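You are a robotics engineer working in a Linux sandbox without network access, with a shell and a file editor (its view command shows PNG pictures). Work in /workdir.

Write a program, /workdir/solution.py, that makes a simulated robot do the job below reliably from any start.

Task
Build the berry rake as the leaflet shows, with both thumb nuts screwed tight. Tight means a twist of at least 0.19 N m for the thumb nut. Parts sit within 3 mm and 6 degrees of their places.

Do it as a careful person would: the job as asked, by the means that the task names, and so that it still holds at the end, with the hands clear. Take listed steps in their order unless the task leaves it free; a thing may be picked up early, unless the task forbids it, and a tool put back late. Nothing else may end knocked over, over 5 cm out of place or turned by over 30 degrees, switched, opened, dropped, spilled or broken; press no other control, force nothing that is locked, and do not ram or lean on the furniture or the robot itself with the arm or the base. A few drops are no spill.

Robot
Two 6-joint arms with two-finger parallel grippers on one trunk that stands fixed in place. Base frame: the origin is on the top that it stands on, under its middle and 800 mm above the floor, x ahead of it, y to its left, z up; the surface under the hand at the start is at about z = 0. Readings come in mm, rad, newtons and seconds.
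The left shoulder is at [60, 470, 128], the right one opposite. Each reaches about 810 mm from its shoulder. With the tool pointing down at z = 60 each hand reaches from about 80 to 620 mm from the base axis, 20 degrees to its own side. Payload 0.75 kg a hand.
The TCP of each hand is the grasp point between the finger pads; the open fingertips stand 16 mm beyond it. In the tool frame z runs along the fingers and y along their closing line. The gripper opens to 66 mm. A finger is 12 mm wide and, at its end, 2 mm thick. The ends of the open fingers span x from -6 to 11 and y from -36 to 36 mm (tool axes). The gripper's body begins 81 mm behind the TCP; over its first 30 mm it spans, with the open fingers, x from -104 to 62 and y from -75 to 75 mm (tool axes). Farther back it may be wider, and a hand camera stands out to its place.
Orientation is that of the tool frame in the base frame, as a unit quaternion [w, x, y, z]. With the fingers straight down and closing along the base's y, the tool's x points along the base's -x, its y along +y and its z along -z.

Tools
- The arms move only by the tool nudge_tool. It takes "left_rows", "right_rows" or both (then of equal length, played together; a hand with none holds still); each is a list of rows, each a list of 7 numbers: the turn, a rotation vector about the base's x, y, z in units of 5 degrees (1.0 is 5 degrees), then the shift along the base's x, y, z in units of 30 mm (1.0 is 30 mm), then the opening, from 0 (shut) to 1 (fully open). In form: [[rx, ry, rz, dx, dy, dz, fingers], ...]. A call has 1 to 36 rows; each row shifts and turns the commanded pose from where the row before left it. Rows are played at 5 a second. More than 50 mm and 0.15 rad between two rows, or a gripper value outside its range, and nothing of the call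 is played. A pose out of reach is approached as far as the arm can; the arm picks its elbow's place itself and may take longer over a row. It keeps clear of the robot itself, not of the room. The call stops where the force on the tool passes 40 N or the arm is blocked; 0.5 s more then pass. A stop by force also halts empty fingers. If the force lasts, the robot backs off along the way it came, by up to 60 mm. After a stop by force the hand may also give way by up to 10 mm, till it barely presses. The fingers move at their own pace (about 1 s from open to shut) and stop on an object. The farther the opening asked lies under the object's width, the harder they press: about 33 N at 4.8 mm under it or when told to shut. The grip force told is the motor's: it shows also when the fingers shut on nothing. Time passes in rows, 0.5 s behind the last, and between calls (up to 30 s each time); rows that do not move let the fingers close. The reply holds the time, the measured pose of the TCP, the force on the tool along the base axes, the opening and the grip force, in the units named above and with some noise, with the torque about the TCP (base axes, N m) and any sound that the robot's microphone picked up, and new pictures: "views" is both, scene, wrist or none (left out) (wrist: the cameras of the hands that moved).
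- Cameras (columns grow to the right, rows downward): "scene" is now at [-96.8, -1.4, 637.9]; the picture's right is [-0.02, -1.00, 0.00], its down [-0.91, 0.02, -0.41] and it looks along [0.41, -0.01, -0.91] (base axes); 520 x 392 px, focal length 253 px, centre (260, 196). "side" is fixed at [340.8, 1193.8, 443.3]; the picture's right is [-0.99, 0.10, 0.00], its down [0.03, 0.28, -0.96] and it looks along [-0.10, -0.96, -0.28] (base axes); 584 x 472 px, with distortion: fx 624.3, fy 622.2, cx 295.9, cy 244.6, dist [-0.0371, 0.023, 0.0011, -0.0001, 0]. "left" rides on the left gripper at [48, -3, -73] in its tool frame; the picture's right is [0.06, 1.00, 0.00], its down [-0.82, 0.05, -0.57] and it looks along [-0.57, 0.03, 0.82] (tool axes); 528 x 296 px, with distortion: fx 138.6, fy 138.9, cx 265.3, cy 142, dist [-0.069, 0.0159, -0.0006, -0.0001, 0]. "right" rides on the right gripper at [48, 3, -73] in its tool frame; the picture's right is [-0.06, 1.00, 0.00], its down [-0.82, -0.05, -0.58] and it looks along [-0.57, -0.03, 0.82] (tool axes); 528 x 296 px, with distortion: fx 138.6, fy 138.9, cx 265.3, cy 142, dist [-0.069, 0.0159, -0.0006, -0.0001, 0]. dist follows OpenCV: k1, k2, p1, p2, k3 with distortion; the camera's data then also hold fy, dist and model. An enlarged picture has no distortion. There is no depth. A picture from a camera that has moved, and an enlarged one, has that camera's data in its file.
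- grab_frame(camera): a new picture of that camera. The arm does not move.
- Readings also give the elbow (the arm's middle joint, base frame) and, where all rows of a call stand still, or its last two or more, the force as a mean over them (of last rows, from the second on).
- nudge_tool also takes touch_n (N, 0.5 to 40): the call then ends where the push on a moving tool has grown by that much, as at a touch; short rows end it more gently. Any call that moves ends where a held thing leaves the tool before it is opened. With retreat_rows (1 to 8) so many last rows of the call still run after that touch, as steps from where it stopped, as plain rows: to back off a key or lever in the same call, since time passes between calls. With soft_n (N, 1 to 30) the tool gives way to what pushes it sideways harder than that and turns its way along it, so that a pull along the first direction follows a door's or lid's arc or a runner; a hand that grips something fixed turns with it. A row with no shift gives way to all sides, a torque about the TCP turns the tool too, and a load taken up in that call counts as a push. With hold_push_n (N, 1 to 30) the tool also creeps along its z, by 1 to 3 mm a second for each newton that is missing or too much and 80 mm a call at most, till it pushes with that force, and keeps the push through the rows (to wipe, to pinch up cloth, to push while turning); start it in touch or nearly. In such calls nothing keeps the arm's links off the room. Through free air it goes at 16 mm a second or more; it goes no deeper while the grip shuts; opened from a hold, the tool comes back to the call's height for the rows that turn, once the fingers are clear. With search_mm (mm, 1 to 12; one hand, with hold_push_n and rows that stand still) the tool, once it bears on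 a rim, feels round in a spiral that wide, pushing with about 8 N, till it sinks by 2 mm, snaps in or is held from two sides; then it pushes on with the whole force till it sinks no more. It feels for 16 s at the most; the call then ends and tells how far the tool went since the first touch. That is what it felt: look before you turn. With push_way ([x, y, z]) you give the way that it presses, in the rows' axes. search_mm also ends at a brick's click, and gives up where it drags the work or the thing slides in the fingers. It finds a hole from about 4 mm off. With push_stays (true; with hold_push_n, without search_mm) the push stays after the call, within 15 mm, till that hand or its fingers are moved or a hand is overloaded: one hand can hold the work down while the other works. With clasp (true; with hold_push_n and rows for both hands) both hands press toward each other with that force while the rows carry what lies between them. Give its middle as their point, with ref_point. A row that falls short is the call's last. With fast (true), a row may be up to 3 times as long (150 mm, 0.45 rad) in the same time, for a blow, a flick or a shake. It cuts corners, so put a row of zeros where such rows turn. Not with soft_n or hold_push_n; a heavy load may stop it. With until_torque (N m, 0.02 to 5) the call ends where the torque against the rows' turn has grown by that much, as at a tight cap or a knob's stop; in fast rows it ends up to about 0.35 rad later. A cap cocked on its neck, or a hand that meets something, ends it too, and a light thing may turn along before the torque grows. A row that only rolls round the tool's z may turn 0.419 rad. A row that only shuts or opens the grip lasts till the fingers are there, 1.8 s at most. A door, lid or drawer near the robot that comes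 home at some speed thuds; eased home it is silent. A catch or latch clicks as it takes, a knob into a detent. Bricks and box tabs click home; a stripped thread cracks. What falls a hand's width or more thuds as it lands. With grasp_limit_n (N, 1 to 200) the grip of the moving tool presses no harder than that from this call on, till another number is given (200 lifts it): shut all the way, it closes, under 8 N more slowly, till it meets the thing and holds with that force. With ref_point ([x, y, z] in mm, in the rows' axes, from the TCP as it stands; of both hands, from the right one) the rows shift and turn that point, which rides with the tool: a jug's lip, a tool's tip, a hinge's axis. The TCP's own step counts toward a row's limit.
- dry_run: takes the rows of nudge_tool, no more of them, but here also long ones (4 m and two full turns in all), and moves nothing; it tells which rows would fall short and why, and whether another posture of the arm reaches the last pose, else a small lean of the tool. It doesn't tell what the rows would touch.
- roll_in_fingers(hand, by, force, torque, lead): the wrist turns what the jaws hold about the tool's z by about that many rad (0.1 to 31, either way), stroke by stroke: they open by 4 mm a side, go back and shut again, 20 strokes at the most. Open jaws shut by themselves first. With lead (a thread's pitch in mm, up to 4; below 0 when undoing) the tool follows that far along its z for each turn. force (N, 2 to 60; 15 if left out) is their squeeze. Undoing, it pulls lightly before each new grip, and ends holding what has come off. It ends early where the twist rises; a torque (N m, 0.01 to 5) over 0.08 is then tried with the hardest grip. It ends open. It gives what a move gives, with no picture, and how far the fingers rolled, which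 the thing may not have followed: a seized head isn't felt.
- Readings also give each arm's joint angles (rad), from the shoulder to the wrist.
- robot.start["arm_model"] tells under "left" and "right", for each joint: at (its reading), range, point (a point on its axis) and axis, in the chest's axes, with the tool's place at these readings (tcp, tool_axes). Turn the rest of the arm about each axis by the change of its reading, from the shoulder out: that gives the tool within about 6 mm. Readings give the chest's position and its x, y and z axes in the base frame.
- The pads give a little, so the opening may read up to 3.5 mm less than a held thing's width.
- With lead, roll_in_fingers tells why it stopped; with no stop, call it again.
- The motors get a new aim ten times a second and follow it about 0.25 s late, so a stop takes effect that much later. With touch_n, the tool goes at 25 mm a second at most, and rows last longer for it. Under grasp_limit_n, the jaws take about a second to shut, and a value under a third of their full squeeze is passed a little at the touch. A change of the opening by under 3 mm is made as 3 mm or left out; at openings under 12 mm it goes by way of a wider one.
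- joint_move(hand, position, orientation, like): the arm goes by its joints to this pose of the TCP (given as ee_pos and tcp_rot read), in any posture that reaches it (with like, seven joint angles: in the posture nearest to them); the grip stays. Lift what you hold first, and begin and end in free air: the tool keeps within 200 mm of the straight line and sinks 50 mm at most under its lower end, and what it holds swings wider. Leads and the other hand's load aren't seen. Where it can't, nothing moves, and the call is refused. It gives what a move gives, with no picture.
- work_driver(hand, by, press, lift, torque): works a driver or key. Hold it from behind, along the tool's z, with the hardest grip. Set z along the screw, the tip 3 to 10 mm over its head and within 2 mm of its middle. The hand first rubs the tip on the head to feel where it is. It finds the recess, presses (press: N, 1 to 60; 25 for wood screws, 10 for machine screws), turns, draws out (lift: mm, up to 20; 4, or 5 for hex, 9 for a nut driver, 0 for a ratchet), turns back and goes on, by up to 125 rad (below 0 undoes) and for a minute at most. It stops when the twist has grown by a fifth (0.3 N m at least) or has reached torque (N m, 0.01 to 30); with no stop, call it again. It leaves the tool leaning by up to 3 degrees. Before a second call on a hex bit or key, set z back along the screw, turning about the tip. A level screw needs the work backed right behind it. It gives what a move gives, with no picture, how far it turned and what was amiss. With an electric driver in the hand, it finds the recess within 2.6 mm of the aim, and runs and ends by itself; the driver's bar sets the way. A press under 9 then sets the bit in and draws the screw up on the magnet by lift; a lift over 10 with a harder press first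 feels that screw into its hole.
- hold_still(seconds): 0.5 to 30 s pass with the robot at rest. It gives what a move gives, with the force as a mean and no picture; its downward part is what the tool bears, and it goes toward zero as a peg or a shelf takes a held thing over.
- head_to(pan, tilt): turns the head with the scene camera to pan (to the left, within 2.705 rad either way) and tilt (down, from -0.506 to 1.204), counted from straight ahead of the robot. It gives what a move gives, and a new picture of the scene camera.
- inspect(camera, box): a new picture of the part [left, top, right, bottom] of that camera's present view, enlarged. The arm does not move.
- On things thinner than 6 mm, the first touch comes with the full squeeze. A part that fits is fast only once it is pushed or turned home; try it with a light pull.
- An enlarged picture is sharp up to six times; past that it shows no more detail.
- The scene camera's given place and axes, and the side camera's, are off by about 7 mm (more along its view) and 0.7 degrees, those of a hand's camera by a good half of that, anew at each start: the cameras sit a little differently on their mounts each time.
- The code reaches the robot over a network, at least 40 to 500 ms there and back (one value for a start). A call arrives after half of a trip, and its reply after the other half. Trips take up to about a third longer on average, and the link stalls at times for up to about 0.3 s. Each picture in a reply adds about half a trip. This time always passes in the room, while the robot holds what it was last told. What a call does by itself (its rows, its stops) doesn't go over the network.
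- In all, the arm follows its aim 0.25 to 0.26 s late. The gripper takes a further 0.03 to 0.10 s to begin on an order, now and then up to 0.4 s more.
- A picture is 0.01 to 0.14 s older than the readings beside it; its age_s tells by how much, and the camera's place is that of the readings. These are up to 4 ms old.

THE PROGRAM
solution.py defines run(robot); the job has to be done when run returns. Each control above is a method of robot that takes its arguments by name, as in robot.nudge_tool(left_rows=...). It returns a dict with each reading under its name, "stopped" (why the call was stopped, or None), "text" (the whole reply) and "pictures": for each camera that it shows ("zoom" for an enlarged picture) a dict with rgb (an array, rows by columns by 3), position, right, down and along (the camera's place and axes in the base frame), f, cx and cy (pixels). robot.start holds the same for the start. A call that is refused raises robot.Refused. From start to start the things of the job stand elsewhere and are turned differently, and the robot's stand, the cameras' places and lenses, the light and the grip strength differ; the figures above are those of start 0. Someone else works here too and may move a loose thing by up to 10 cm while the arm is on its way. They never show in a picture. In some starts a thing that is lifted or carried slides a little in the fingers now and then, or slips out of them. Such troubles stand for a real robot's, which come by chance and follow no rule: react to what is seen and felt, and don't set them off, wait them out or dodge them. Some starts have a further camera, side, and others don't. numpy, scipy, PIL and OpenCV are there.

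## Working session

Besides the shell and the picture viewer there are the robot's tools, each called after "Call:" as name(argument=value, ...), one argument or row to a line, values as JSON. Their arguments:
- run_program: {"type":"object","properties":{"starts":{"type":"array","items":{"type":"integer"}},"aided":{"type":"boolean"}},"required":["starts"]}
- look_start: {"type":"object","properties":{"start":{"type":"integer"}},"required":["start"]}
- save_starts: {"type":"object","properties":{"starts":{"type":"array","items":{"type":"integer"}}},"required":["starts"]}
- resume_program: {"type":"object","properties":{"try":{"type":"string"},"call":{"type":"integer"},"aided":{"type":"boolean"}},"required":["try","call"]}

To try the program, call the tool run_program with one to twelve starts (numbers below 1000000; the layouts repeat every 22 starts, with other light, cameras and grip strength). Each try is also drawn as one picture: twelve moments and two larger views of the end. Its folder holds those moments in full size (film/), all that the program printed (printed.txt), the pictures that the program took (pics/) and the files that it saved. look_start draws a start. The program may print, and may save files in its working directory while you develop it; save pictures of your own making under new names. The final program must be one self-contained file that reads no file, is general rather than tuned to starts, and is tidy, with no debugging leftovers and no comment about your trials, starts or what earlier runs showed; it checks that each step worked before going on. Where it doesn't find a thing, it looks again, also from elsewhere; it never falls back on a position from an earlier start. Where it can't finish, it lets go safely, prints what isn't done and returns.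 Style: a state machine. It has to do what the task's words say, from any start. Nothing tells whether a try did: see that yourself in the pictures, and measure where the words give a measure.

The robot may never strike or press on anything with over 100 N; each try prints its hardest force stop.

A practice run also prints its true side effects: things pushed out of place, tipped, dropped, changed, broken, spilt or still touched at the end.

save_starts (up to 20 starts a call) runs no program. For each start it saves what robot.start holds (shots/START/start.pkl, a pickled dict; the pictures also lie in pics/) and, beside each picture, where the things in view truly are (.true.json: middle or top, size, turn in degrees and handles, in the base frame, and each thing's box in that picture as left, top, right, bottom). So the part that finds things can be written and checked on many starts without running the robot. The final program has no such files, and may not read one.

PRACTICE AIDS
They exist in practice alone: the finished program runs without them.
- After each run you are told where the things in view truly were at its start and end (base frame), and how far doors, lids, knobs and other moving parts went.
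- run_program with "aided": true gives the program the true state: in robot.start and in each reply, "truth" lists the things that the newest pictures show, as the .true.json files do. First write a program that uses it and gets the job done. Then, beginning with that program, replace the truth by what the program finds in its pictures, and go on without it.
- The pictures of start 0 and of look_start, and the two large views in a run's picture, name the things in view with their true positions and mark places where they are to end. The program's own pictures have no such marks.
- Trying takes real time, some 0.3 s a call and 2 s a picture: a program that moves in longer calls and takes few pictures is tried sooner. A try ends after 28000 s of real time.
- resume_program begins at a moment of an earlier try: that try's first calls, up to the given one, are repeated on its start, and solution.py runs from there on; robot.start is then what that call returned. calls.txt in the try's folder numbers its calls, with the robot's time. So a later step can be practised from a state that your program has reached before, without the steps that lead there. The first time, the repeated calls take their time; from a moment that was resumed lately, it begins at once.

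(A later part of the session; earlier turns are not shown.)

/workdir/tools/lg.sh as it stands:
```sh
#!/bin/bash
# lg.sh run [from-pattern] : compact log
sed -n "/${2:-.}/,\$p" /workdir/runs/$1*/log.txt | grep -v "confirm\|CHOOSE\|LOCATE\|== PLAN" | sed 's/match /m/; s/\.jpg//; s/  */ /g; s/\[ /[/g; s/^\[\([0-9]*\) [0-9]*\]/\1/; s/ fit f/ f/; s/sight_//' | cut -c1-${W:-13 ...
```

```bash
cd /workdir && cat src/25_parts.py src/30_kinds.py
```

```text
# ---------------------------------------------------------------- the kit (mm)
# Every part has its z up and its x toward the rake's back, as it sits in the finished rake.

TINE_SPACING = 6.96


def _body():
    solids = [box((-57.5, 57.5), (-76, 76), (0, 10)),
              box((49.3, 57.5), (-60.5, 60.5), (10, 65.8)),
              box((30.5, 49.3), (-60.5, 60.5), (58.8, 65.8))]
    for k in (1, -1):
        solids += [box((-57.5, 48), (55.1 * k, 61.05 * k), (10, 20)),
                   box((-57.5, 48), (69.95 * k, 76 * k), (10, 20)),
                   box((-57.5, -43), (61.05 * k, 69.95 * k), (10, 20)),
                   box((38, 48), (61.05 * k, 69.95 * k), (10, 20)),
                   lathe([(3, 10), (3, 97), (2, 98)], pose(14.5, 50 * k)),
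                   lathe([(3, 10), (3, 26.5), (1.8, 28)], pose(-43.5, 35 * k))]
    return Shape(solids)


def _comb():
    bar = box((-10.9, 10.9), (-52.7, 52.7), (0, 14))
    tines = []
    for y in np.arange(-7, 8) * TINE_SPACING:
        tines += [rod((-10.9, y, 4), (-66.3, y, 4), 1.0, 12, 0.08), rod((-66.3, y, 4), (-80.8, y, 10.3), 1.0, 12, 0.08)]
    rough = [bar, box((-66, -11), (-50, 50), (3, 5)), slab([(-66, 3), (-66, 5), (-81, 11.3), (-81, 9.3)], (-50, 50))]
    return Shape([bar] + tines, [((0, y, 14), 3.75, 1) for y in (35, -35)], rough)


def _side():
    ys = (-3.95, 3.95)
    return Shape([slab([(-89.9, 10.2), (-89.9, 20), (-10.2, 56), (5.4, 56), (7.6, 53.8), (7.6, 10.2)], ys),
                  box((7.6, 14.4), ys, (10.2, 47)),
                  slab([(14.4, 10.2), (14.4, 53.8), (16.6, 56), (89.9, 56), (89.9, 10.2)], ys),
                  box((-10, 70), ys, (0, 10.2))])


def _gate():
    return Shape([lathe([(2.75, -69.3), (2.75, 69.3)], pose(rx=90)),
                  lathe([(4.25, -52), (4.25, 52)], pose(rx=90)),
                  box((-1.25, 1.25), (-52, 52), (-30, -2))])


def _handle():
    return Shape([box((-12.9, 12.9), (-62, 62), (0, 6)),
                  lathe([(8, 6), (8, 47)]),
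                  lathe([(8, -45), (11, -42), (11, 42), (8, 45)], pose(z=47, ry=90))],
                 [((0, y, 6), 4.0, 1) for y in (50, -50)])


def _board():
    solids = [box((-112.5, 112.5), (-350, 350), (0, 13))]
    for k in (1, -1):
        solids += [box((x + 4.8 * k, x + 11.5 * k), (170.2, 249.8), (13, 29)) for x in (30, 85)]
        solids += [box((-75 + 1.8 * k, -75 + 8.6 * k), (-190, -110), (13, 24)),
                   box((41, 89), (-172 + 33 * k, -172 + 40 * k), (13, 23)),
                   rod((48 + 50 * k, -300, 13), (48 + 50 * k, -300, 22), 2.5, weight=0)]
    return Shape(solids)


BODY, COMB, SIDE, GATE, HANDLE, BOARD = _body(), _comb(), _side(), _gate(), _handle(), _board()
TOP = Shape([box((-29, 29), (-72, 72), (0, 10))], [((15, y, 10), 3.75, 1) for y in (50, -50)])
NUT = Shape([lathe([(13, 5), (13, 16)], pose(rz=15), 12), lathe([(7, 0), (7, 5)], pose(rz=15), 12)],
            [((0, 0, 16), 3.2, 1), ((0, 0, 0), 3.2, -1)], step=1.0)
HOLDERS = Shape(BOARD.solids[1:])
BOARD_TOP = 13.0

# Where the board's holders present their parts, in the board's frame.
BODY_HOME = pose(32.5, 0, 13)
SIDE_HOMES = (pose(30, 240, 13, rz=-90), pose(85, 240, 13, rz=-90))
GATE_HOME = pose(-75, -150, 43)
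TOP_HOME = pose(65, -172, 23)
HANDLE_HOME = pose(48, -300, 13, rz=90)

# Where the leaflet puts the parts, in the body's frame.
COMB_SEAT = pose(-43.5, 0, 10)
SIDE_SEATS = {'right': pose(-32.5, -65.5, 10), 'left': pose(-32.5, 65.5, 10)}
GATE_SEAT = pose(-21.5, 0, 59.75)
TOP_SEAT = pose(-0.5, 0, 66)
HANDLE_SEAT = pose(14.5, 0, 76)
NUT_SEATS = {'right': pose(14.5, -50, 82), 'left': pose(14.5, 50, 82)}
SIDE_TONGUE = [(-10, 0, 0), (70, 0, 0)]
SLOT_DEPTH = 10.0
THREAD_LENGTH, THREAD_PITCH = 5.0, 1.0
NUT_FACET = 30
TIGHT = 0.19


# ---------------------------------------------------------------- the gripper, in the tool frame

def _finger(k, margin=0.0):
    """One finger with its tip at y = 0, as the hand's camera sees it."""
    def level(z, xs, ys):
        return [(x + dx, k * (y + dy), z) for x, dx in zip(xs, (-margin, margin)) for y, dy in zip(ys, (-margin, margin))]
    wedge = level(16 + margin, (-2.5, 7.5), (0, 1.1)) + level(-34, (-24.5, 15.6), (7.3, 30.2))
    root = level(-34, (-18, 20), (4, 19)) + level(-52, (-25, 30), (6, 26)) + level(-75, (-28, 32), (6, 30))
    return Shape([Solid(wedge), Solid(root, weight=0)])


def _lattice(xs, ys, zs, step=13.0):
    axes = [np.linspace(a, b, int(np.ceil(abs(b - a) / step)) + 1) for a, b in (xs, ys, zs)]
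    return np.stack(np.meshgrid(*axes), axis=-1).reshape(-1, 3)


FINGERS = {k: _finger(k) for k in (1, -1)}
FINGER_MASKS = {k: _finger(k, 0.7) for k in (1, -1)}
TIP_X, TIP_Z = 2.5, 16.0
FINGER_CLOUD = np.vstack([_lattice((TIP_X - half, TIP_X + half), (0.1 * h, min(1 + 0.47 * h, 26)), (TIP_Z - h,) * 2, 6.0)
                          for h in (0, 3, 7, 12, 18, 24, 30, 37, 45, 55, 65, 78, 90) for half in [min(5 + 0.345 * h, 28)]])
PALM_CLOUD = np.vstack([_lattice((-20, 25), (-75, 75), (-81, -108), 16), _lattice((30, 62), (-12, 12), (-62, -100)),
                        _lattice((-112, -56), (-24, 24), (-92, -140), 25), _lattice((-30, 30), (-30, 30), (-120, -220), 35)])


def gripper_cloud(opening):
    finger = FINGER_CLOUD + (0, opening / 2, 0)
    return np.vstack([finger, finger * (1, -1, 1), PALM_CLOUD])


def grasp(x, y, z, yaw, lean=0.0):
    """The tool's pose with its fingertips at a point, pointing down and leaning about its closing line.

    With yaw 0 the fingers close along y and the hand's camera is on the -x side;
    a lean above 0 moves the wrist to the camera's side.
    """
    return pose(x, y, z, rz=yaw) @ pose(ry=180 - lean) @ pose(-TIP_X, 0, -TIP_Z)


# ---------------------------------------------------------------- how each sort of part is handled

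# Fingertips that reach under a part let it go from a little way up: the gap.
Pinch = namedtuple('Pinch', 'tool width cost gap', defaults=[0.0])


def pinches(x, z, width, yaws, leans, cost=0.0, y=0.0, gap=0.0):
    """Ways to hold a part, as tool poses in its frame; a leaning fingertip stays as low as an upright one."""
    return [Pinch(grasp(x, y, z + 4 * abs(np.sin(np.radians(lean))), yaw, lean), width, cost + abs(lean) / 10, gap)
            for yaw in yaws for lean in leans]


def nut_pinches():
    """Across two flats of the rim, the deeper the better; an upright tool has the nut on its own axis."""
    return [Pinch(pose(z=z, rz=yaw) @ pose(ry=180 - lean) @ pose(z=depth - TIP_Z), 25.5, cost + abs(lean) / 10)
            for z, depth, cost in ((11, 7.5, 0), (11, 3, 8), (13, 2, 10)) for yaw in (0, 180)
            for lean in (0, 15, -15, 30, -30, 45, -45, 60, -60, 90, -90, 135, -135, 180)]


@dataclass
class Kind:
    shape: Shape
    colours: tuple              # its materials; it is sought by the first
    pinches: list
    marks: list                 # the points that have to meet their counterparts
    entry: float                # height over the seat at which they do
    play: float                 # how far off they may then be
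    rests: list                 # the ways it can lie, as turns about x and y
    turns: tuple = (0,)         # turns about z that leave it the same
    peek: float = 0.0           # how far in front of its seat it is held so as not to hide the studs
    proud: float = 0.0          # height over the seat at which it comes to rest
    spin: float = 0.0           # how far it may be turned about its z without that showing from afar

    @property
    def material(self):
        return self.colours[0]


LEANS = (0, 15, -15, 30, -30, 42, -42)
KINDS = {
    'comb': Kind(COMB, ('steel',), [p for y in (0, 14, -14, 24, -24) for p in pinches(0, 7, 21.8, (90, -90), LEANS, abs(y) / 12, y)],
                 [(0, 35, 0), (0, -35, 0)], 18, 0.6, [(0, 0)]),
    'side': Kind(SIDE, ('red',), [p for x in (2, -6, -14) for p in pinches(x, 42 + min(x + 6, 0) * 0.45, 8, (0, 180), LEANS, (2 - x) / 4)],
                 SIDE_TONGUE, SLOT_DEPTH, 0.4, [(0, 0), (90, 0), (-90, 0)]),
    'gate': Kind(GATE, ('blue',), pinches(0, -3.5, 8.5, (90, -90), LEANS), [(0, 65, 0), (0, -65, 0)], 8, 0.9,
                 [(0, 0), (0, 84)], (0, 180)),
    'top': Kind(TOP, ('wood',), pinches(0, -4, 58, (90, -90), LEANS, gap=6.0) + pinches(0, 2.5, 58, (90, -90), LEANS, 4.0),
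                [(15, 50, 0), (15, -50, 0)], 32, 0.5, [(0, 0)], peek=60),
    'handle': Kind(HANDLE, ('blue', 'red'), pinches(0, 42, 22, (0, 180), LEANS), [(0, 50, 0), (0, -50, 0)], 22, 0.6,
                   [(0, 0), (0, 55), (130, 0)], (0, 180), peek=32),
    'nut': Kind(NUT, ('brass',), nut_pinches(), [(0, 0, 0)], 16, 0.5,
                [(0, 0), (0, 35), (0, 90), (0, 180)], tuple(range(0, 360, NUT_FACET)), proud=THREAD_LENGTH, spin=10.0),
}


class Part:
    def __init__(self, name, kind):
        self.name, self.kind = name, KINDS[kind]
        self.shape = self.kind.shape
        self.T = None           # where it was last seen
        self.seat = None        # its pose in the body's frame, once it is fitted there
        self.screwed = self.tight = False
        self.leads = []         # where it may have come to lie after it left the fingers

    def loose(self):
        """Whether it is known to lie somewhere outside the rake."""
        return self.T is not None and self.seat is None

    def middle(self):
        return apply(self.T, self.shape.middle)


class World:
    """The parts board, the rake's body and the parts, in the base frame."""
    MAST = Shape([rod((0, 0, 0), (-45, 0, 640), 32, weight=0), lathe([(50, 0), (50, 25)], weight=0)])

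    def __init__(self):
        self.board = self.body = None
        self.parts = {name: Part(name, name.split()[-1])
                      for name in ('comb', 'near side', 'far side', 'gate', 'top', 'handle', 'first nut', 'second nut')}

    def lay_out(self, board):
        """Expects the parts that have a holder in it."""
        self.board, self.body = board, board @ BODY_HOME
        homes = zip(('near side', 'far side', 'gate', 'top', 'handle'), SIDE_HOMES + (GATE_HOME, TOP_HOME, HANDLE_HOME))
        for name, home in homes:
            self.parts[name].T = board @ home

    def move_body(self, T):
        self.body = T
        for part in self.parts.values():
            if part.seat is not None:
                part.T = T @ part.seat

    def rake(self, without=None):
        """The rake as far as it is built, in the body's frame."""
        return [(BODY, np.eye(4))] + [(p.shape, p.seat) for p in self.parts.values() if p.seat is not None and p is not without]

    def standing(self, without=None):
        parts = [(p.shape, p.T) for p in self.parts.values() if p.T is not None and p is not without]
        return [(BOARD, self.board), (BODY, self.body)] + parts

    def on_board(self, point, margin=0.0):
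        return bool(BOARD.solids[0].holds(apply(inv(self.board), [(point[0], point[1], 5)]), margin)[0])

    def levels(self, view, uv, radius):
        """The heights at which a thing of that radius, seen at this pixel, may lie: on the board, the table or the rake."""
        found = list({BOARD_TOP * self.on_board(view.on_level(uv, BOARD_TOP + 7), margin) for margin in (radius, -radius)})
        tops = []
        for shape, seat in self.rake():
            T = self.body @ seat
            for solid in shape.rough:
                top = apply(T, solid.points)[:, 2].max()
                if solid.holds(apply(inv(T), [view.on_level(uv, top + 7) - (0, 0, 8)]), 2.0)[0]:
                    tops.append(top)
        return found + sorted(set(np.round(tops)))[-2:]

    def landing(self, part, T):
        """The pose T, lowered till the part meets something."""
        while self.clearance(apply(T, part.shape.cloud), part) > 2:
            T = shifted(T, z=-2)
        return T

    def in_the_way(self, part, T):
        """Whether a part lying at T is on the ground that the finished rake takes up, or hard by it."""
        x, y, _ = apply(inv(self.body) @ T, part.shape.cloud).T
        return bool(((x > -140) & (x < 60) & (np.abs(y) < 84)).any())

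    def in_workspace(self, point):
        x, y, _ = apply(inv(self.board), point)
        return -280 < x < 150 and -400 < y < 520

    def over_ground(self, cloud):
        """How far the points keep over the board and the table."""
        x, y, z = apply(inv(self.board), cloud).T
        return (z - BOARD_TOP * ((np.abs(x) < BOARD.high[0] - 2) & (np.abs(y) < BOARD.high[1] - 2))).min()

    def room(self, cloud, without=None):
        """How far the points keep from the holders, the rake and the parts; below zero where they reach into one."""
        things = [(HOLDERS, self.board)] + self.standing(without)[1:]
        return min(shape.distance(apply(inv(T), cloud)) for shape, T in things)

    def clearance(self, cloud, without=None):
        """How far the points keep from all that stands here, and from the clutter behind and beside the board."""
        local = apply(inv(self.board), cloud)
        x, y, z = local.T
        clutter = min((127 + 0.6 * z - x).min() / 1.17, np.maximum(y + 385, z - 240).min(), np.maximum(520 - y, z - 120).min())
        return min(z.min(), clutter, BOARD.distance(local), self.MAST.distance(cloud), self.room(cloud, without))
```

```bash
cd /workdir && cat src/60_plan.py
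```

```text
# ---------------------------------------------------------------- planning

Transfer = namedtuple('Transfer', 'cost part arm pinch start goal seat')


def within_reach(arm, T):
    """T, drawn toward the shoulder as far as the arm needs; None if that doesn't help."""
    inward = unit(arm.shoulder[:2] - T[:2, 3])
    for distance in (0, 10, 20, 35, 50, 75, 100, 140, 190):
        nearer = shifted(T, *(inward * distance))
        if arm.solve(nearer) is not None:
            return nearer
    return None


def route(world, arm, goal):
    """The lowest way up, across and down to the goal that keeps clear, as three lists of joint angles."""
    def clear(T):
        return world.clearance(arm.cloud(T), arm.held)

    room = 18.0 if arm.held is None else 24.0
    needs = (min(clear(arm.tool) - 2, room), room, min(clear(goal) - 2, room))
    best = (-np.inf, None)
    for extra in (0, 15, 30, 45, 60, 80, 105, 135, 170, 210, 260, 320):
        height = min(arm.tool[2, 3], goal[2, 3]) + extra
        up, over = (within_reach(arm, shifted(T, z=max(0, height - T[2, 3]))) for T in (arm.tool, goal))
        legs = [None] if up is None or over is None else [arm.line(None, up), arm.line(up, over, 30), arm.line(over, goal)]
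        if all(leg is not None for leg in legs):
            poses = [[arm.true_tool(q) for q in leg] for leg in legs]
            poses[1].append(up)
            spare = min(clear(T) - need for leg, need in zip(poses, needs) for T in leg)
            best = max(best, (spare, legs), key=lambda b: b[0])
            if spare >= 0:
                break
    if best[0] < 9 - room:
        raise Setback('no clear way')
    return best[1]


def effort(world, arm, part, T, pinch, lift):
    """What it costs this arm to hold the part at T with this pinch and lift it; None where it can't."""
    tool = T @ pinch.tool
    if tool[2, 2] > -np.cos(np.radians(50)) or abs(tool[2, 1]) > 0.4:
        return None
    q = arm.solve(shifted(tool, z=lift), 1.0)
    if q is None or arm.solve(tool, 1.0) is None:
        return None
    fingers = gripper_cloud(min(pinch.width + 8, arm.FULL_OPENING))
    gap = min(world.clearance(apply(shifted(tool, z=up), fingers), part) for up in (0, 12, 30))
    stretch = np.linalg.norm(apply(tool, (0, 0, -200)) - arm.shoulder)
    strain = max(0, stretch - 550) / 20 + 0.3 * max(0, abs(q[5]) - 2) + 4 * abs(tool[2, 1])
    return None if gap < 1.5 else max(0, 6 - gap) + strain


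def alike(part, T):
    """The poses that can't be told from T."""
    return [T @ pose(rz=turn) for turn in part.kind.turns]


class Planner:
    """Chooses hand and pinch for the parts as they lie now."""
    DETOUR = 9.0

    def __init__(self, world, arms, failed=()):
        """failed lists the transfers that have gone wrong; grips like theirs count as dearer."""
        self.world, self.arms, self.known = world, arms, {}
        self.failed = [(plan.arm, plan.start @ plan.pinch.tool) for plan in failed]

    def distrust(self, arm, tool):
        twists = [twist_between(tried, tool) for other, tried in self.failed if other is arm]
        return 3.0 * sum(np.linalg.norm(twist[:3]) < 0.2 and np.linalg.norm(twist[3:]) < 10 for twist in twists)

    def cheapest(self, arm, part, T, pinch, lift):
        """The least effort over the poses like T, with that pose; None if none serves."""
        key = (arm, part, T.tobytes(), id(pinch), lift)
            costs = [(effort(self.world, arm, part, like, pinch, lift), like) for like in alike(part, T)]
            costs = [(cost + self.distrust(arm, like @ pinch.tool), like) for cost, like in costs if cost is not None]
            self.known[key] = min(costs, key=lambda c: c[0], default=None)

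    def transfer(self, part, start, goal, seat=None, limit=np.inf):
        """The best way for one hand to take the part from start to goal, or None; seat tells that the goal is in the rake."""
        best = None
        for pinch in sorted(part.kind.pinches, key=lambda p: p.cost):
            if pinch.cost >= limit or (part.shape is NUT and seat is not None and tilt_of(pinch.tool) < 175):
                continue
            lift = 20 if seat is None else part.kind.entry + 10 - pinch.gap
            for arm in self.arms:
                taking = self.cheapest(arm, part, start, pinch, 25)
                giving = taking and self.cheapest(arm, part, shifted(goal, z=pinch.gap), pinch, lift)
                cost = giving and pinch.cost + taking[0] + giving[0]
                if giving and cost < limit:
                    in_rake = None if seat is None else inv(self.world.body) @ shifted(giving[1], z=-pinch.gap)
                    limit, best = cost, Transfer(cost, part, arm, pinch, taking[1], giving[1], in_rake)
        return best

    def free_places(self, part, turns):
        """Poses in which the part would lie on the board with room around it, the handiest first."""
        world = self.world
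        spots = [apply(world.board, (x, y, 0)) for x in (-65, 0) for y in range(-280, 321, 40)]
        for spot in sorted(spots, key=lambda spot: np.hypot(spot[0] - 200, spot[1] + 40)):
            for turn in turns:
                T = resting(part.shape, world.board @ turn, spot, BOARD_TOP)
                if (all(map(world.on_board, apply(T, part.shape.corners))) and not world.in_the_way(part, T)
                        and world.room(apply(T, part.shape.cloud), part) > 20):
                    yield T

    def stations(self, part, turns):
        """Places where the part can be left for another grip, as (pose, seat or None); a side can only stand in a slot."""
        world = self.world
        if part.shape is SIDE:
            places = [(world.body @ seat, seat) for seat in SIDE_SEATS.values()]
            sides = [p for p in world.parts.values() if p.shape is SIDE and p.T is not None]
            return [(T, seat) for T, seat in places if all(np.linalg.norm(p.T[:3, 3] - T[:3, 3]) > 20 for p in sides)]
        return [] if part.shape is GATE else [(T, None) for T in islice(self.free_places(part, turns), 8)]

    def way_down(self, arm, pinch):
        """The free place on the board that suits the part in this arm's hand best, held with that pinch; or None."""
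        part = arm.held
        turns = [pose(rz=yaw) for yaw in range(0, 360, 45)]
        places = [shifted(T, z=pinch.gap) for T in islice(self.free_places(part, turns), 80)]
        costs = [(effort(self.world, arm, part, T, pinch, 30), T) for T in places]
        return min((c for c in costs if c[0] is not None), key=lambda c: c[0], default=(None, None))[1]

    def aside(self, part):
        """A transfer that sets the part down, upright if it can, out of the way."""
        for tilt in (0, 90) if part.shape is NUT else (0,):
            turns = [pose(ry=tilt, rz=yaw) for yaw in (0, 90, 180, 270)[:1 if part.shape is NUT and not tilt else 4]]
            best = None
            for station, in_rake in self.stations(part, turns):
                best = self.transfer(part, part.T, station, in_rake, np.inf if best is None else best.cost - 1) or best
            if best:
                return best
        return None

    def step(self, parts, seat):
        """The next transfer toward fitting one of these parts at the seat: straight there, or by a station."""
        goal = self.world.body @ seat
        plans = [self.transfer(part, part.T, goal, seat) for part in parts]
        best = min(filter(None, plans), key=lambda plan: plan.cost, default=None)
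        limit = np.inf if best is None else best.cost - self.DETOUR
        for part in parts:
            turns = [pose(rz=yaw) for yaw in ((0,) if part.shape is NUT else (0, 90, -90))]
            for station, in_rake in self.stations(part, turns) if limit > 0 else ():
                second = self.transfer(part, station, goal, seat, limit)
                first = second and self.transfer(part, part.T, station, in_rake, limit - second.cost)
                if first:
                    limit, best = first.cost + second.cost - 1, first
        for part in parts:
            best = best or self.aside(part)
        return best
```

View /workdir/runs/031_start73/film.png

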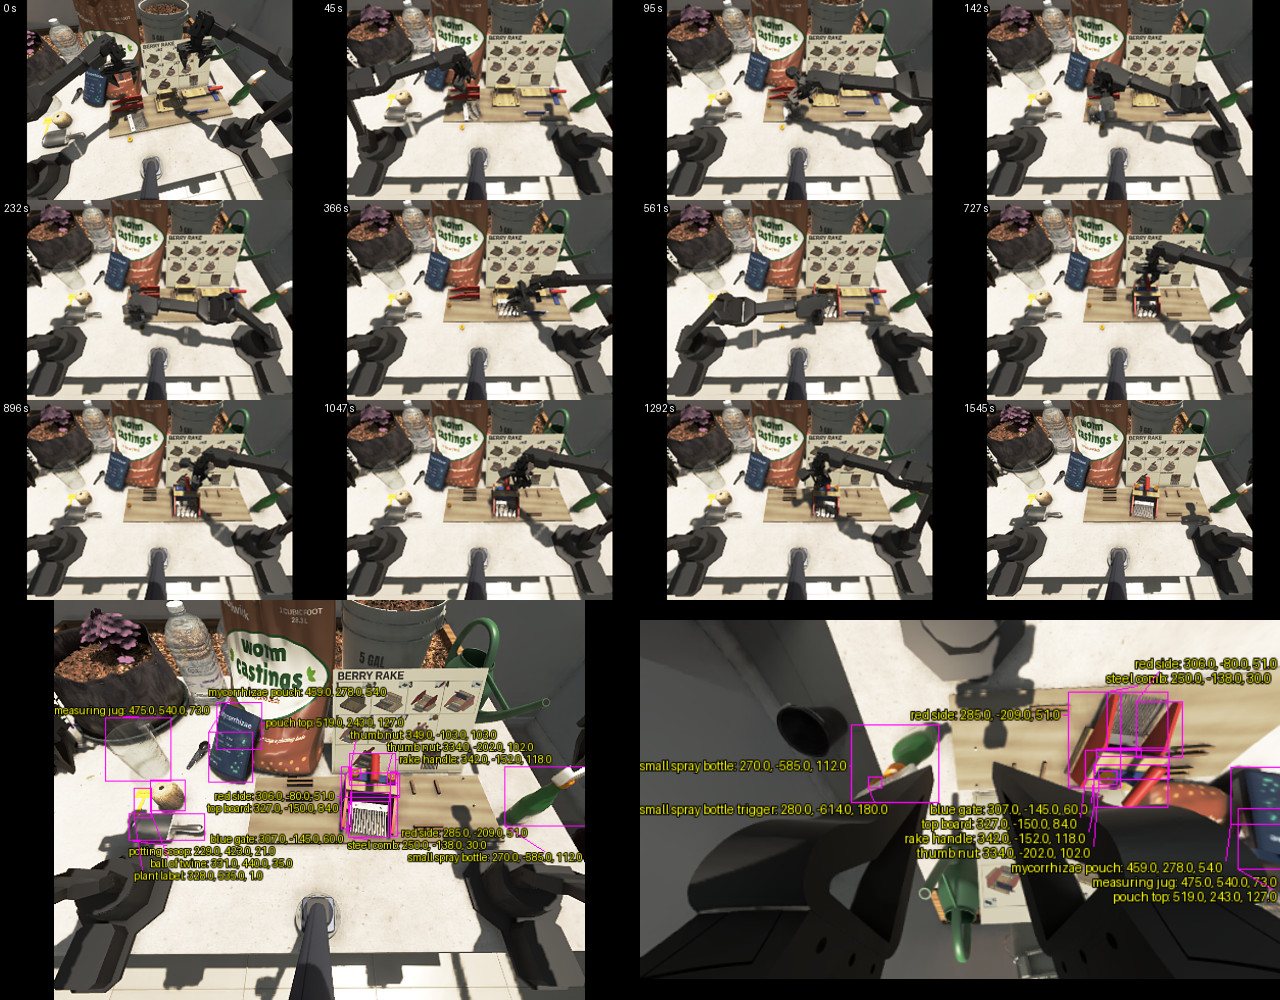

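```bash
cd /workdir && W=170 tools/lg.sh 031_start73 "== PICK" | grep -v "sink\|relax\|settle" | head -120
```

```text
75 == PICK comb right cost 2.3 lean 0 yaw -170 ->[286.64 -145.5 23. ]
79 f024_part m0.75 n 187 [0.3 0.03 0.15 0.01 -0.58 0.04]
81 f025_part m0.69 n 194 [-0.08 0.1 0. 0.15 0.08 -0.16]
97 grip 0.0 -> 21.3 force 33
99 f026_held m0.59 n 186 [0.1 -0.03 -0.01 0.12 -0. 0.11]
99 == FIT 
100 STOPPED nudge_tool stopped in row 4 (right hand): the held thing left the tool; the commanded pose is now the measured one
100 PRINT fit: the right arm was stopped: stopped in row 4 (right hand): the held thing left the tool; the commanded pose is now the measured one
100 == RECOVER 
105 f027_near m0.64 n 947 [0.02 0.1 0. 0.1 0.02 -0.12]
105 body [330.2 -145.2 13. ] yaw 0.3 tilt 0.0
112 identify f030_identify comb m0.59 n 297 [223.07 136.49 18.92] yaw -79 tilt 3
113 == PICK comb right cost 4.0 lean 15 yaw -168 ->[286.74 -145.49 23. ]
117 f032_part m0.65 n 171 [-1.47 -0.43 -0.19 0.41 -0.74 -2.06]
120 f033_part m0.62 n 178 [-0.18 -0.06 0.08 0.18 -0.11 -0.16]
137 PRINT pick: the fingers did not get round the comb
137 == RECOVER 
142 f034_near m0.65 n 951 [-0.06 0.11 -0.05 -0.09 -0.07 -0.04]
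142 body [330.2 -145.3 13. ] yaw 0.3 tilt 0.0
145 == PICK comb right cost 5.2 lean 15 yaw 12 ->[286.65 -145.52 23. ]
148 f038_part m0.47 n 206 [1.4 0.63 0.31 0.07 0.4 1.4 ]
150 f039_part m0.45 n 207 [0.47 -0.12 -0.02 -0.66 0.01 -0.49]
166 PRINT pick: the fingers did not get round the comb
166 == RECOVER 
170 f040_near m0.64 n 947 [-0. 0.11 0.04 0.08 0.03 -0.12]
170 body [330.2 -145.3 13. ] yaw 0.3 tilt 0.0
173 == SCOUT 
180 identify f044_identify comb m0.62 n 227 [222.49 136.46 21.59] yaw -79 tilt 2
180 == PICK comb right cost 2.7 lean 0 yaw 11 ->[286.73 -145.51 23. ]
185 f045_part m0.53 n 187 [-4.23 -0.76 0.05 0.16 -0.29 -2.09]
185 == PICK comb right cost 4.4 lean 42 yaw -167 ->[286.73 -145.51 23. ]
189 f046_part m0.59 n 174 [-0.84 0.57 -0.18 -0.08 -0.42 -1.2 ]
192 f047_part m0.64 n 179 [-0.68 -0.06 0.16 -0.45 -0.24 -0.53]
207 grip 0.0 -> 21.1 force 33
209 f048_held m0.55 n 176 [0.11 -1.66 0.59 -1.2 -0.21 -0.08]
209 == FIT 
215 f049_held m0.46 n 316 [-0.84 -0.08 0.17 -0.07 0.3 0.18]
216 f050_rake m0.60 n 639 [0.06 0.11 -0.1 0.55 -0.37 -0.04]
216 body [330.7 -145.6 13. ] yaw 0.2 tilt 0.1
220 f051_held m0.51 n 319 [0.5 -0.09 -0.03 0.07 -0.16 -0.14]
220 wide held 0.53 [-0.1 -0.65 0.11 0. -0.06 0.07]
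221 f052_rake m0.58 n 645 [0.07 0.04 0.06 0.07 0.01 -0.31]
221 body [330.7 -145.6 12.8] yaw 0.2 tilt 0.0
238 f053_held m0.58 n 176 [-0.13 -0.22 0.19 -0.01 -0.21 0.75]
238 heights [4.1 3.9]
250 f054_held m0.58 n 174 [-0.14 0.04 -0.01 0.02 -0.01 -0.07]
250 heights [4.2 3.5]
262 f055_held m0.59 n 175 [0.38 -0.31 0.3 -0.06 0.07 0.04]
262 heights [4.1 3.1]
264 STOPPED nudge_tool stopped in row 4 (right hand): the held thing left the tool; the commanded pose is now the measured one
264 PRINT fit: the right arm was stopped: stopped in row 4 (right hand): the held thing left the tool; the commanded pose is now the measured one
264 == RECOVER 
268 f056_near m0.63 n 948 [0.01 0.07 0.09 -2.06 -0.01 -0.19]
268 body [328.6 -145.6 13. ] yaw 0.3 tilt 0.0
273 == PICK comb right cost 7.7 lean 15 yaw 85 ->[285.11 -145.85 23. ]
276 f059_part m0.51 n 192 [-0.24 -0.63 0.18 0.11 -0.57 1.05]
278 f060_part m0.48 n 212 [0.14 -0.65 -0.07 0.11 0.32 -0.67]
279 grip 29.8 -> 29.9 force 0
292 grip 0.0 -> 21.6 force 33
294 f061_held m0.45 n 187 [0.21 -0.11 0.35 0.36 4.72 0.23]
294 PRINT slid comb [0. -0. -0. -5. -0. 1.]
294 == FIT 
299 f062_held m0.44 n 349 [0.25 -0.02 0.04 -0.09 0.31 -0.43]
300 f063_rake m0.61 n 899 [-0.04 0.05 -0.23 0.73 0.12 0.22]
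300 body [329.4 -145.5 13.2] yaw 0.1 tilt 0.0
304 f064_held m0.40 n 343 [-0.28 -0.04 0.12 0.18 0.11 0.26]
305 f065_rake m0.56 n 792 [0.05 -0.18 -0.1 -0.14 -0.02 0.21]
305 body [329.3 -145.5 13.1] yaw -0.0 tilt 0.1
322 f066_held m0.46 n 166 [-0.03 0.03 -0.33 -0.17 -0.58 0.04]
322 heights [0.9 1.1]
323 grip 30.6 -> 30.6 force 0
324 == VERIFY 
326 f067_rake m0.60 n 762 [-0.02 -0.13 -0.6 0.74 0.09 0.17]
326 body [330.1 -145.4 13.1] yaw -0.6 tilt 0.1
326 f068_part m0.47 n 189 [0.33 0.96 -0.46 -0.07 -0.39 1.97]
326 off comb [0.32 0.96 -0.46 -0.03 -0.4 1.97] []
326 PRINT the comb sits 2.0 mm and 1.1 degrees off its place
333 == PICK near side right cost 4.0 lean 15 yaw -90 ->[296.94 -210.57 23.15]
336 f073_part m0.69 n 133 [0.19 -0.35 0.12 0.09 -0.58 0.15]
338 f074_part m0.65 n 147 [-0.03 0.07 -0.02 0.24 0. -0.01]
352 grip 0.0 -> 7.0 force 33
354 f075_held m0.71 n 141 [0.3 -0.01 -0.25 -0.03 -0.55 -0.34]
354 == FIT 
359 f076_held m0.62 n 234 [-0.02 0.66 -0.18 -0.35 0.02 -0.55]
360 f077_rake m0.51 n 1101 [-0.22 -0.1 -0.27 0.07 -0.19 -0.07]
360 body [330.1 -145.8 12.9] yaw -0.8 tilt 0.1
364 f078_held m0.60 n 232 [-0.02 0.08 -0.07 0.01 -0.04 -0.25]
365 f079_rake m0.49 n 895 [0.08 0.09 -0.02 0.36 0.02 -0.27]
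365 f080_rake m0.49 n 898 [0.09 0.06 0. 0.05 -0.06 -0.28]
365 body [330.2 -145.8 12.9] yaw -0.7 tilt 0.0
376 let_down -0.1>0.7 [0.1 -0.3] F [6. 4. -2.]
377 let_down -0.8>-0.9 [0.9 -0.5] F [7. 6. -1.]
378 let_down 0.4>0.8 [-1.5 -1. ] F [-5. -4. -2.]
379 let_down 0.0>0.4 [0.3 -1. ] F [-6. -4. -1.]
380 let_down 0.2>-0.1 [0.2 -1.1] F [-5. -6. -2.]
384 f081_held m0.63 n 142 [-0.05 -1.61 -0.48 -0.51 0.13 0.66]
384 heights [0.4 2.7]
385 grip 20.0 -> 20.0 force 0
386 == VERIFY 
388 f082_rake m0.50 n 910 [0.01 0.09 -1.04 -2.06 -0.15 -0.16]
388 f083_rake m0.50 n 908 [0.01 0.08 -0. 0.05 -0.01 -0.16]
388 body [327.9 -145.9 12.9] yaw -1.6 tilt 0.0
388 f084_part m0.70 n 146 [0.01 0.1 0. 0.16 0.1 -0.13]
388 off near side [0.01 0.1 0. 0.16 0.11 -0.13] []
388 PRINT the near side sits 0.2 mm and 0.1 degrees off its place
394 == PICK far side left cost 4.3 lean 30 yaw 90 ->[297.29 -79.55 22.93]
397 f088_part m0.69 n 142 [-0.18 0. -0.13 -0.51 0.3 -0.36]
399 f089_part m0.71 n 135 [-0.06 -0.05 -0.01 0.27 -0.38 0.04]
406 grip 0.0 -> 6.8 force 33
408 f090_held m0.75 n 129 [0.61 -0.07 0.02 0.01 -0.24 -0.81]
408 == FIT 
414 f091_held m0.69 n 226 [-0.03 -0.12 0.15 1.71 -0.3 -1.45]
415 f092_rake m0.65 n 871 [-0.04 -0.2 0.4 -1.21 0.28 0.65]
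415 body [327. -145.9 13.3] yaw -1.2 tilt 0.1
419 f093_held m0.72 n 252 [0.28 1.42 -0.01 0.16 0.08 -0.37]
420 f094_rake m0.67 n 916 [0.02 -0.27 -0.02 -0.36 0.15 0.38]
420 body [326.7 -145.8 13.4] yaw -1.2 tilt 0.1
426 let_down -2.9>-0.2 [0.9 0.2] F [3. -10. -3.]
427 let_down -2.7>-2.5 [0.7 0.5] F [4. -18. -1.]
428 let_down -0.4>-1.9 [-0.5 0.6] F [-4. 14. -2.]
```

```bash
cd /workdir && cat tools/mt.py; python3 tools/mt.py 031_start73 3 0.6 25 30 32 33 44 47 48 68; ls runs/031_start73/pics | sed -n 1,5p
```

```text
import sys,glob
from PIL import Image, ImageDraw
# mt.py run cols scale numbers...
run,cols,s=sys.argv[1],int(sys.argv[2]),float(sys.argv[3])
d=glob.glob(f'/workdir/runs/{run}*')[0]
fs=[glob.glob(f'{d}/f{int(n):03d}_*')[0] if n.isdigit() else glob.glob(f'{d}/{n}')[0] for n in sys.argv[4:]]
ims=[Image.open(f).convert('RGB') for f in fs]; ims=[i.resize((int(i.width*s),int(i.height*s)),Image.LANCZOS) for i in ims]
w=max(i.width for i in ims);h=max(i.height for i in ims)
W=Image.new('RGB',(w*cols,h*((len(ims)+cols-1)//cols)))
for k,(i,f) in enumerate(zip(ims,fs)):
    ImageDraw.Draw(i).text((3,3),f.split('/')[-1][:-4],fill=(255,0,255)); W.paste(i,(w*(k%cols),h*(k//cols)))
W.save('/tmp/o.png')
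000_left.json
000_left.png
000_right.json
000_right.png
000_scene.json
```

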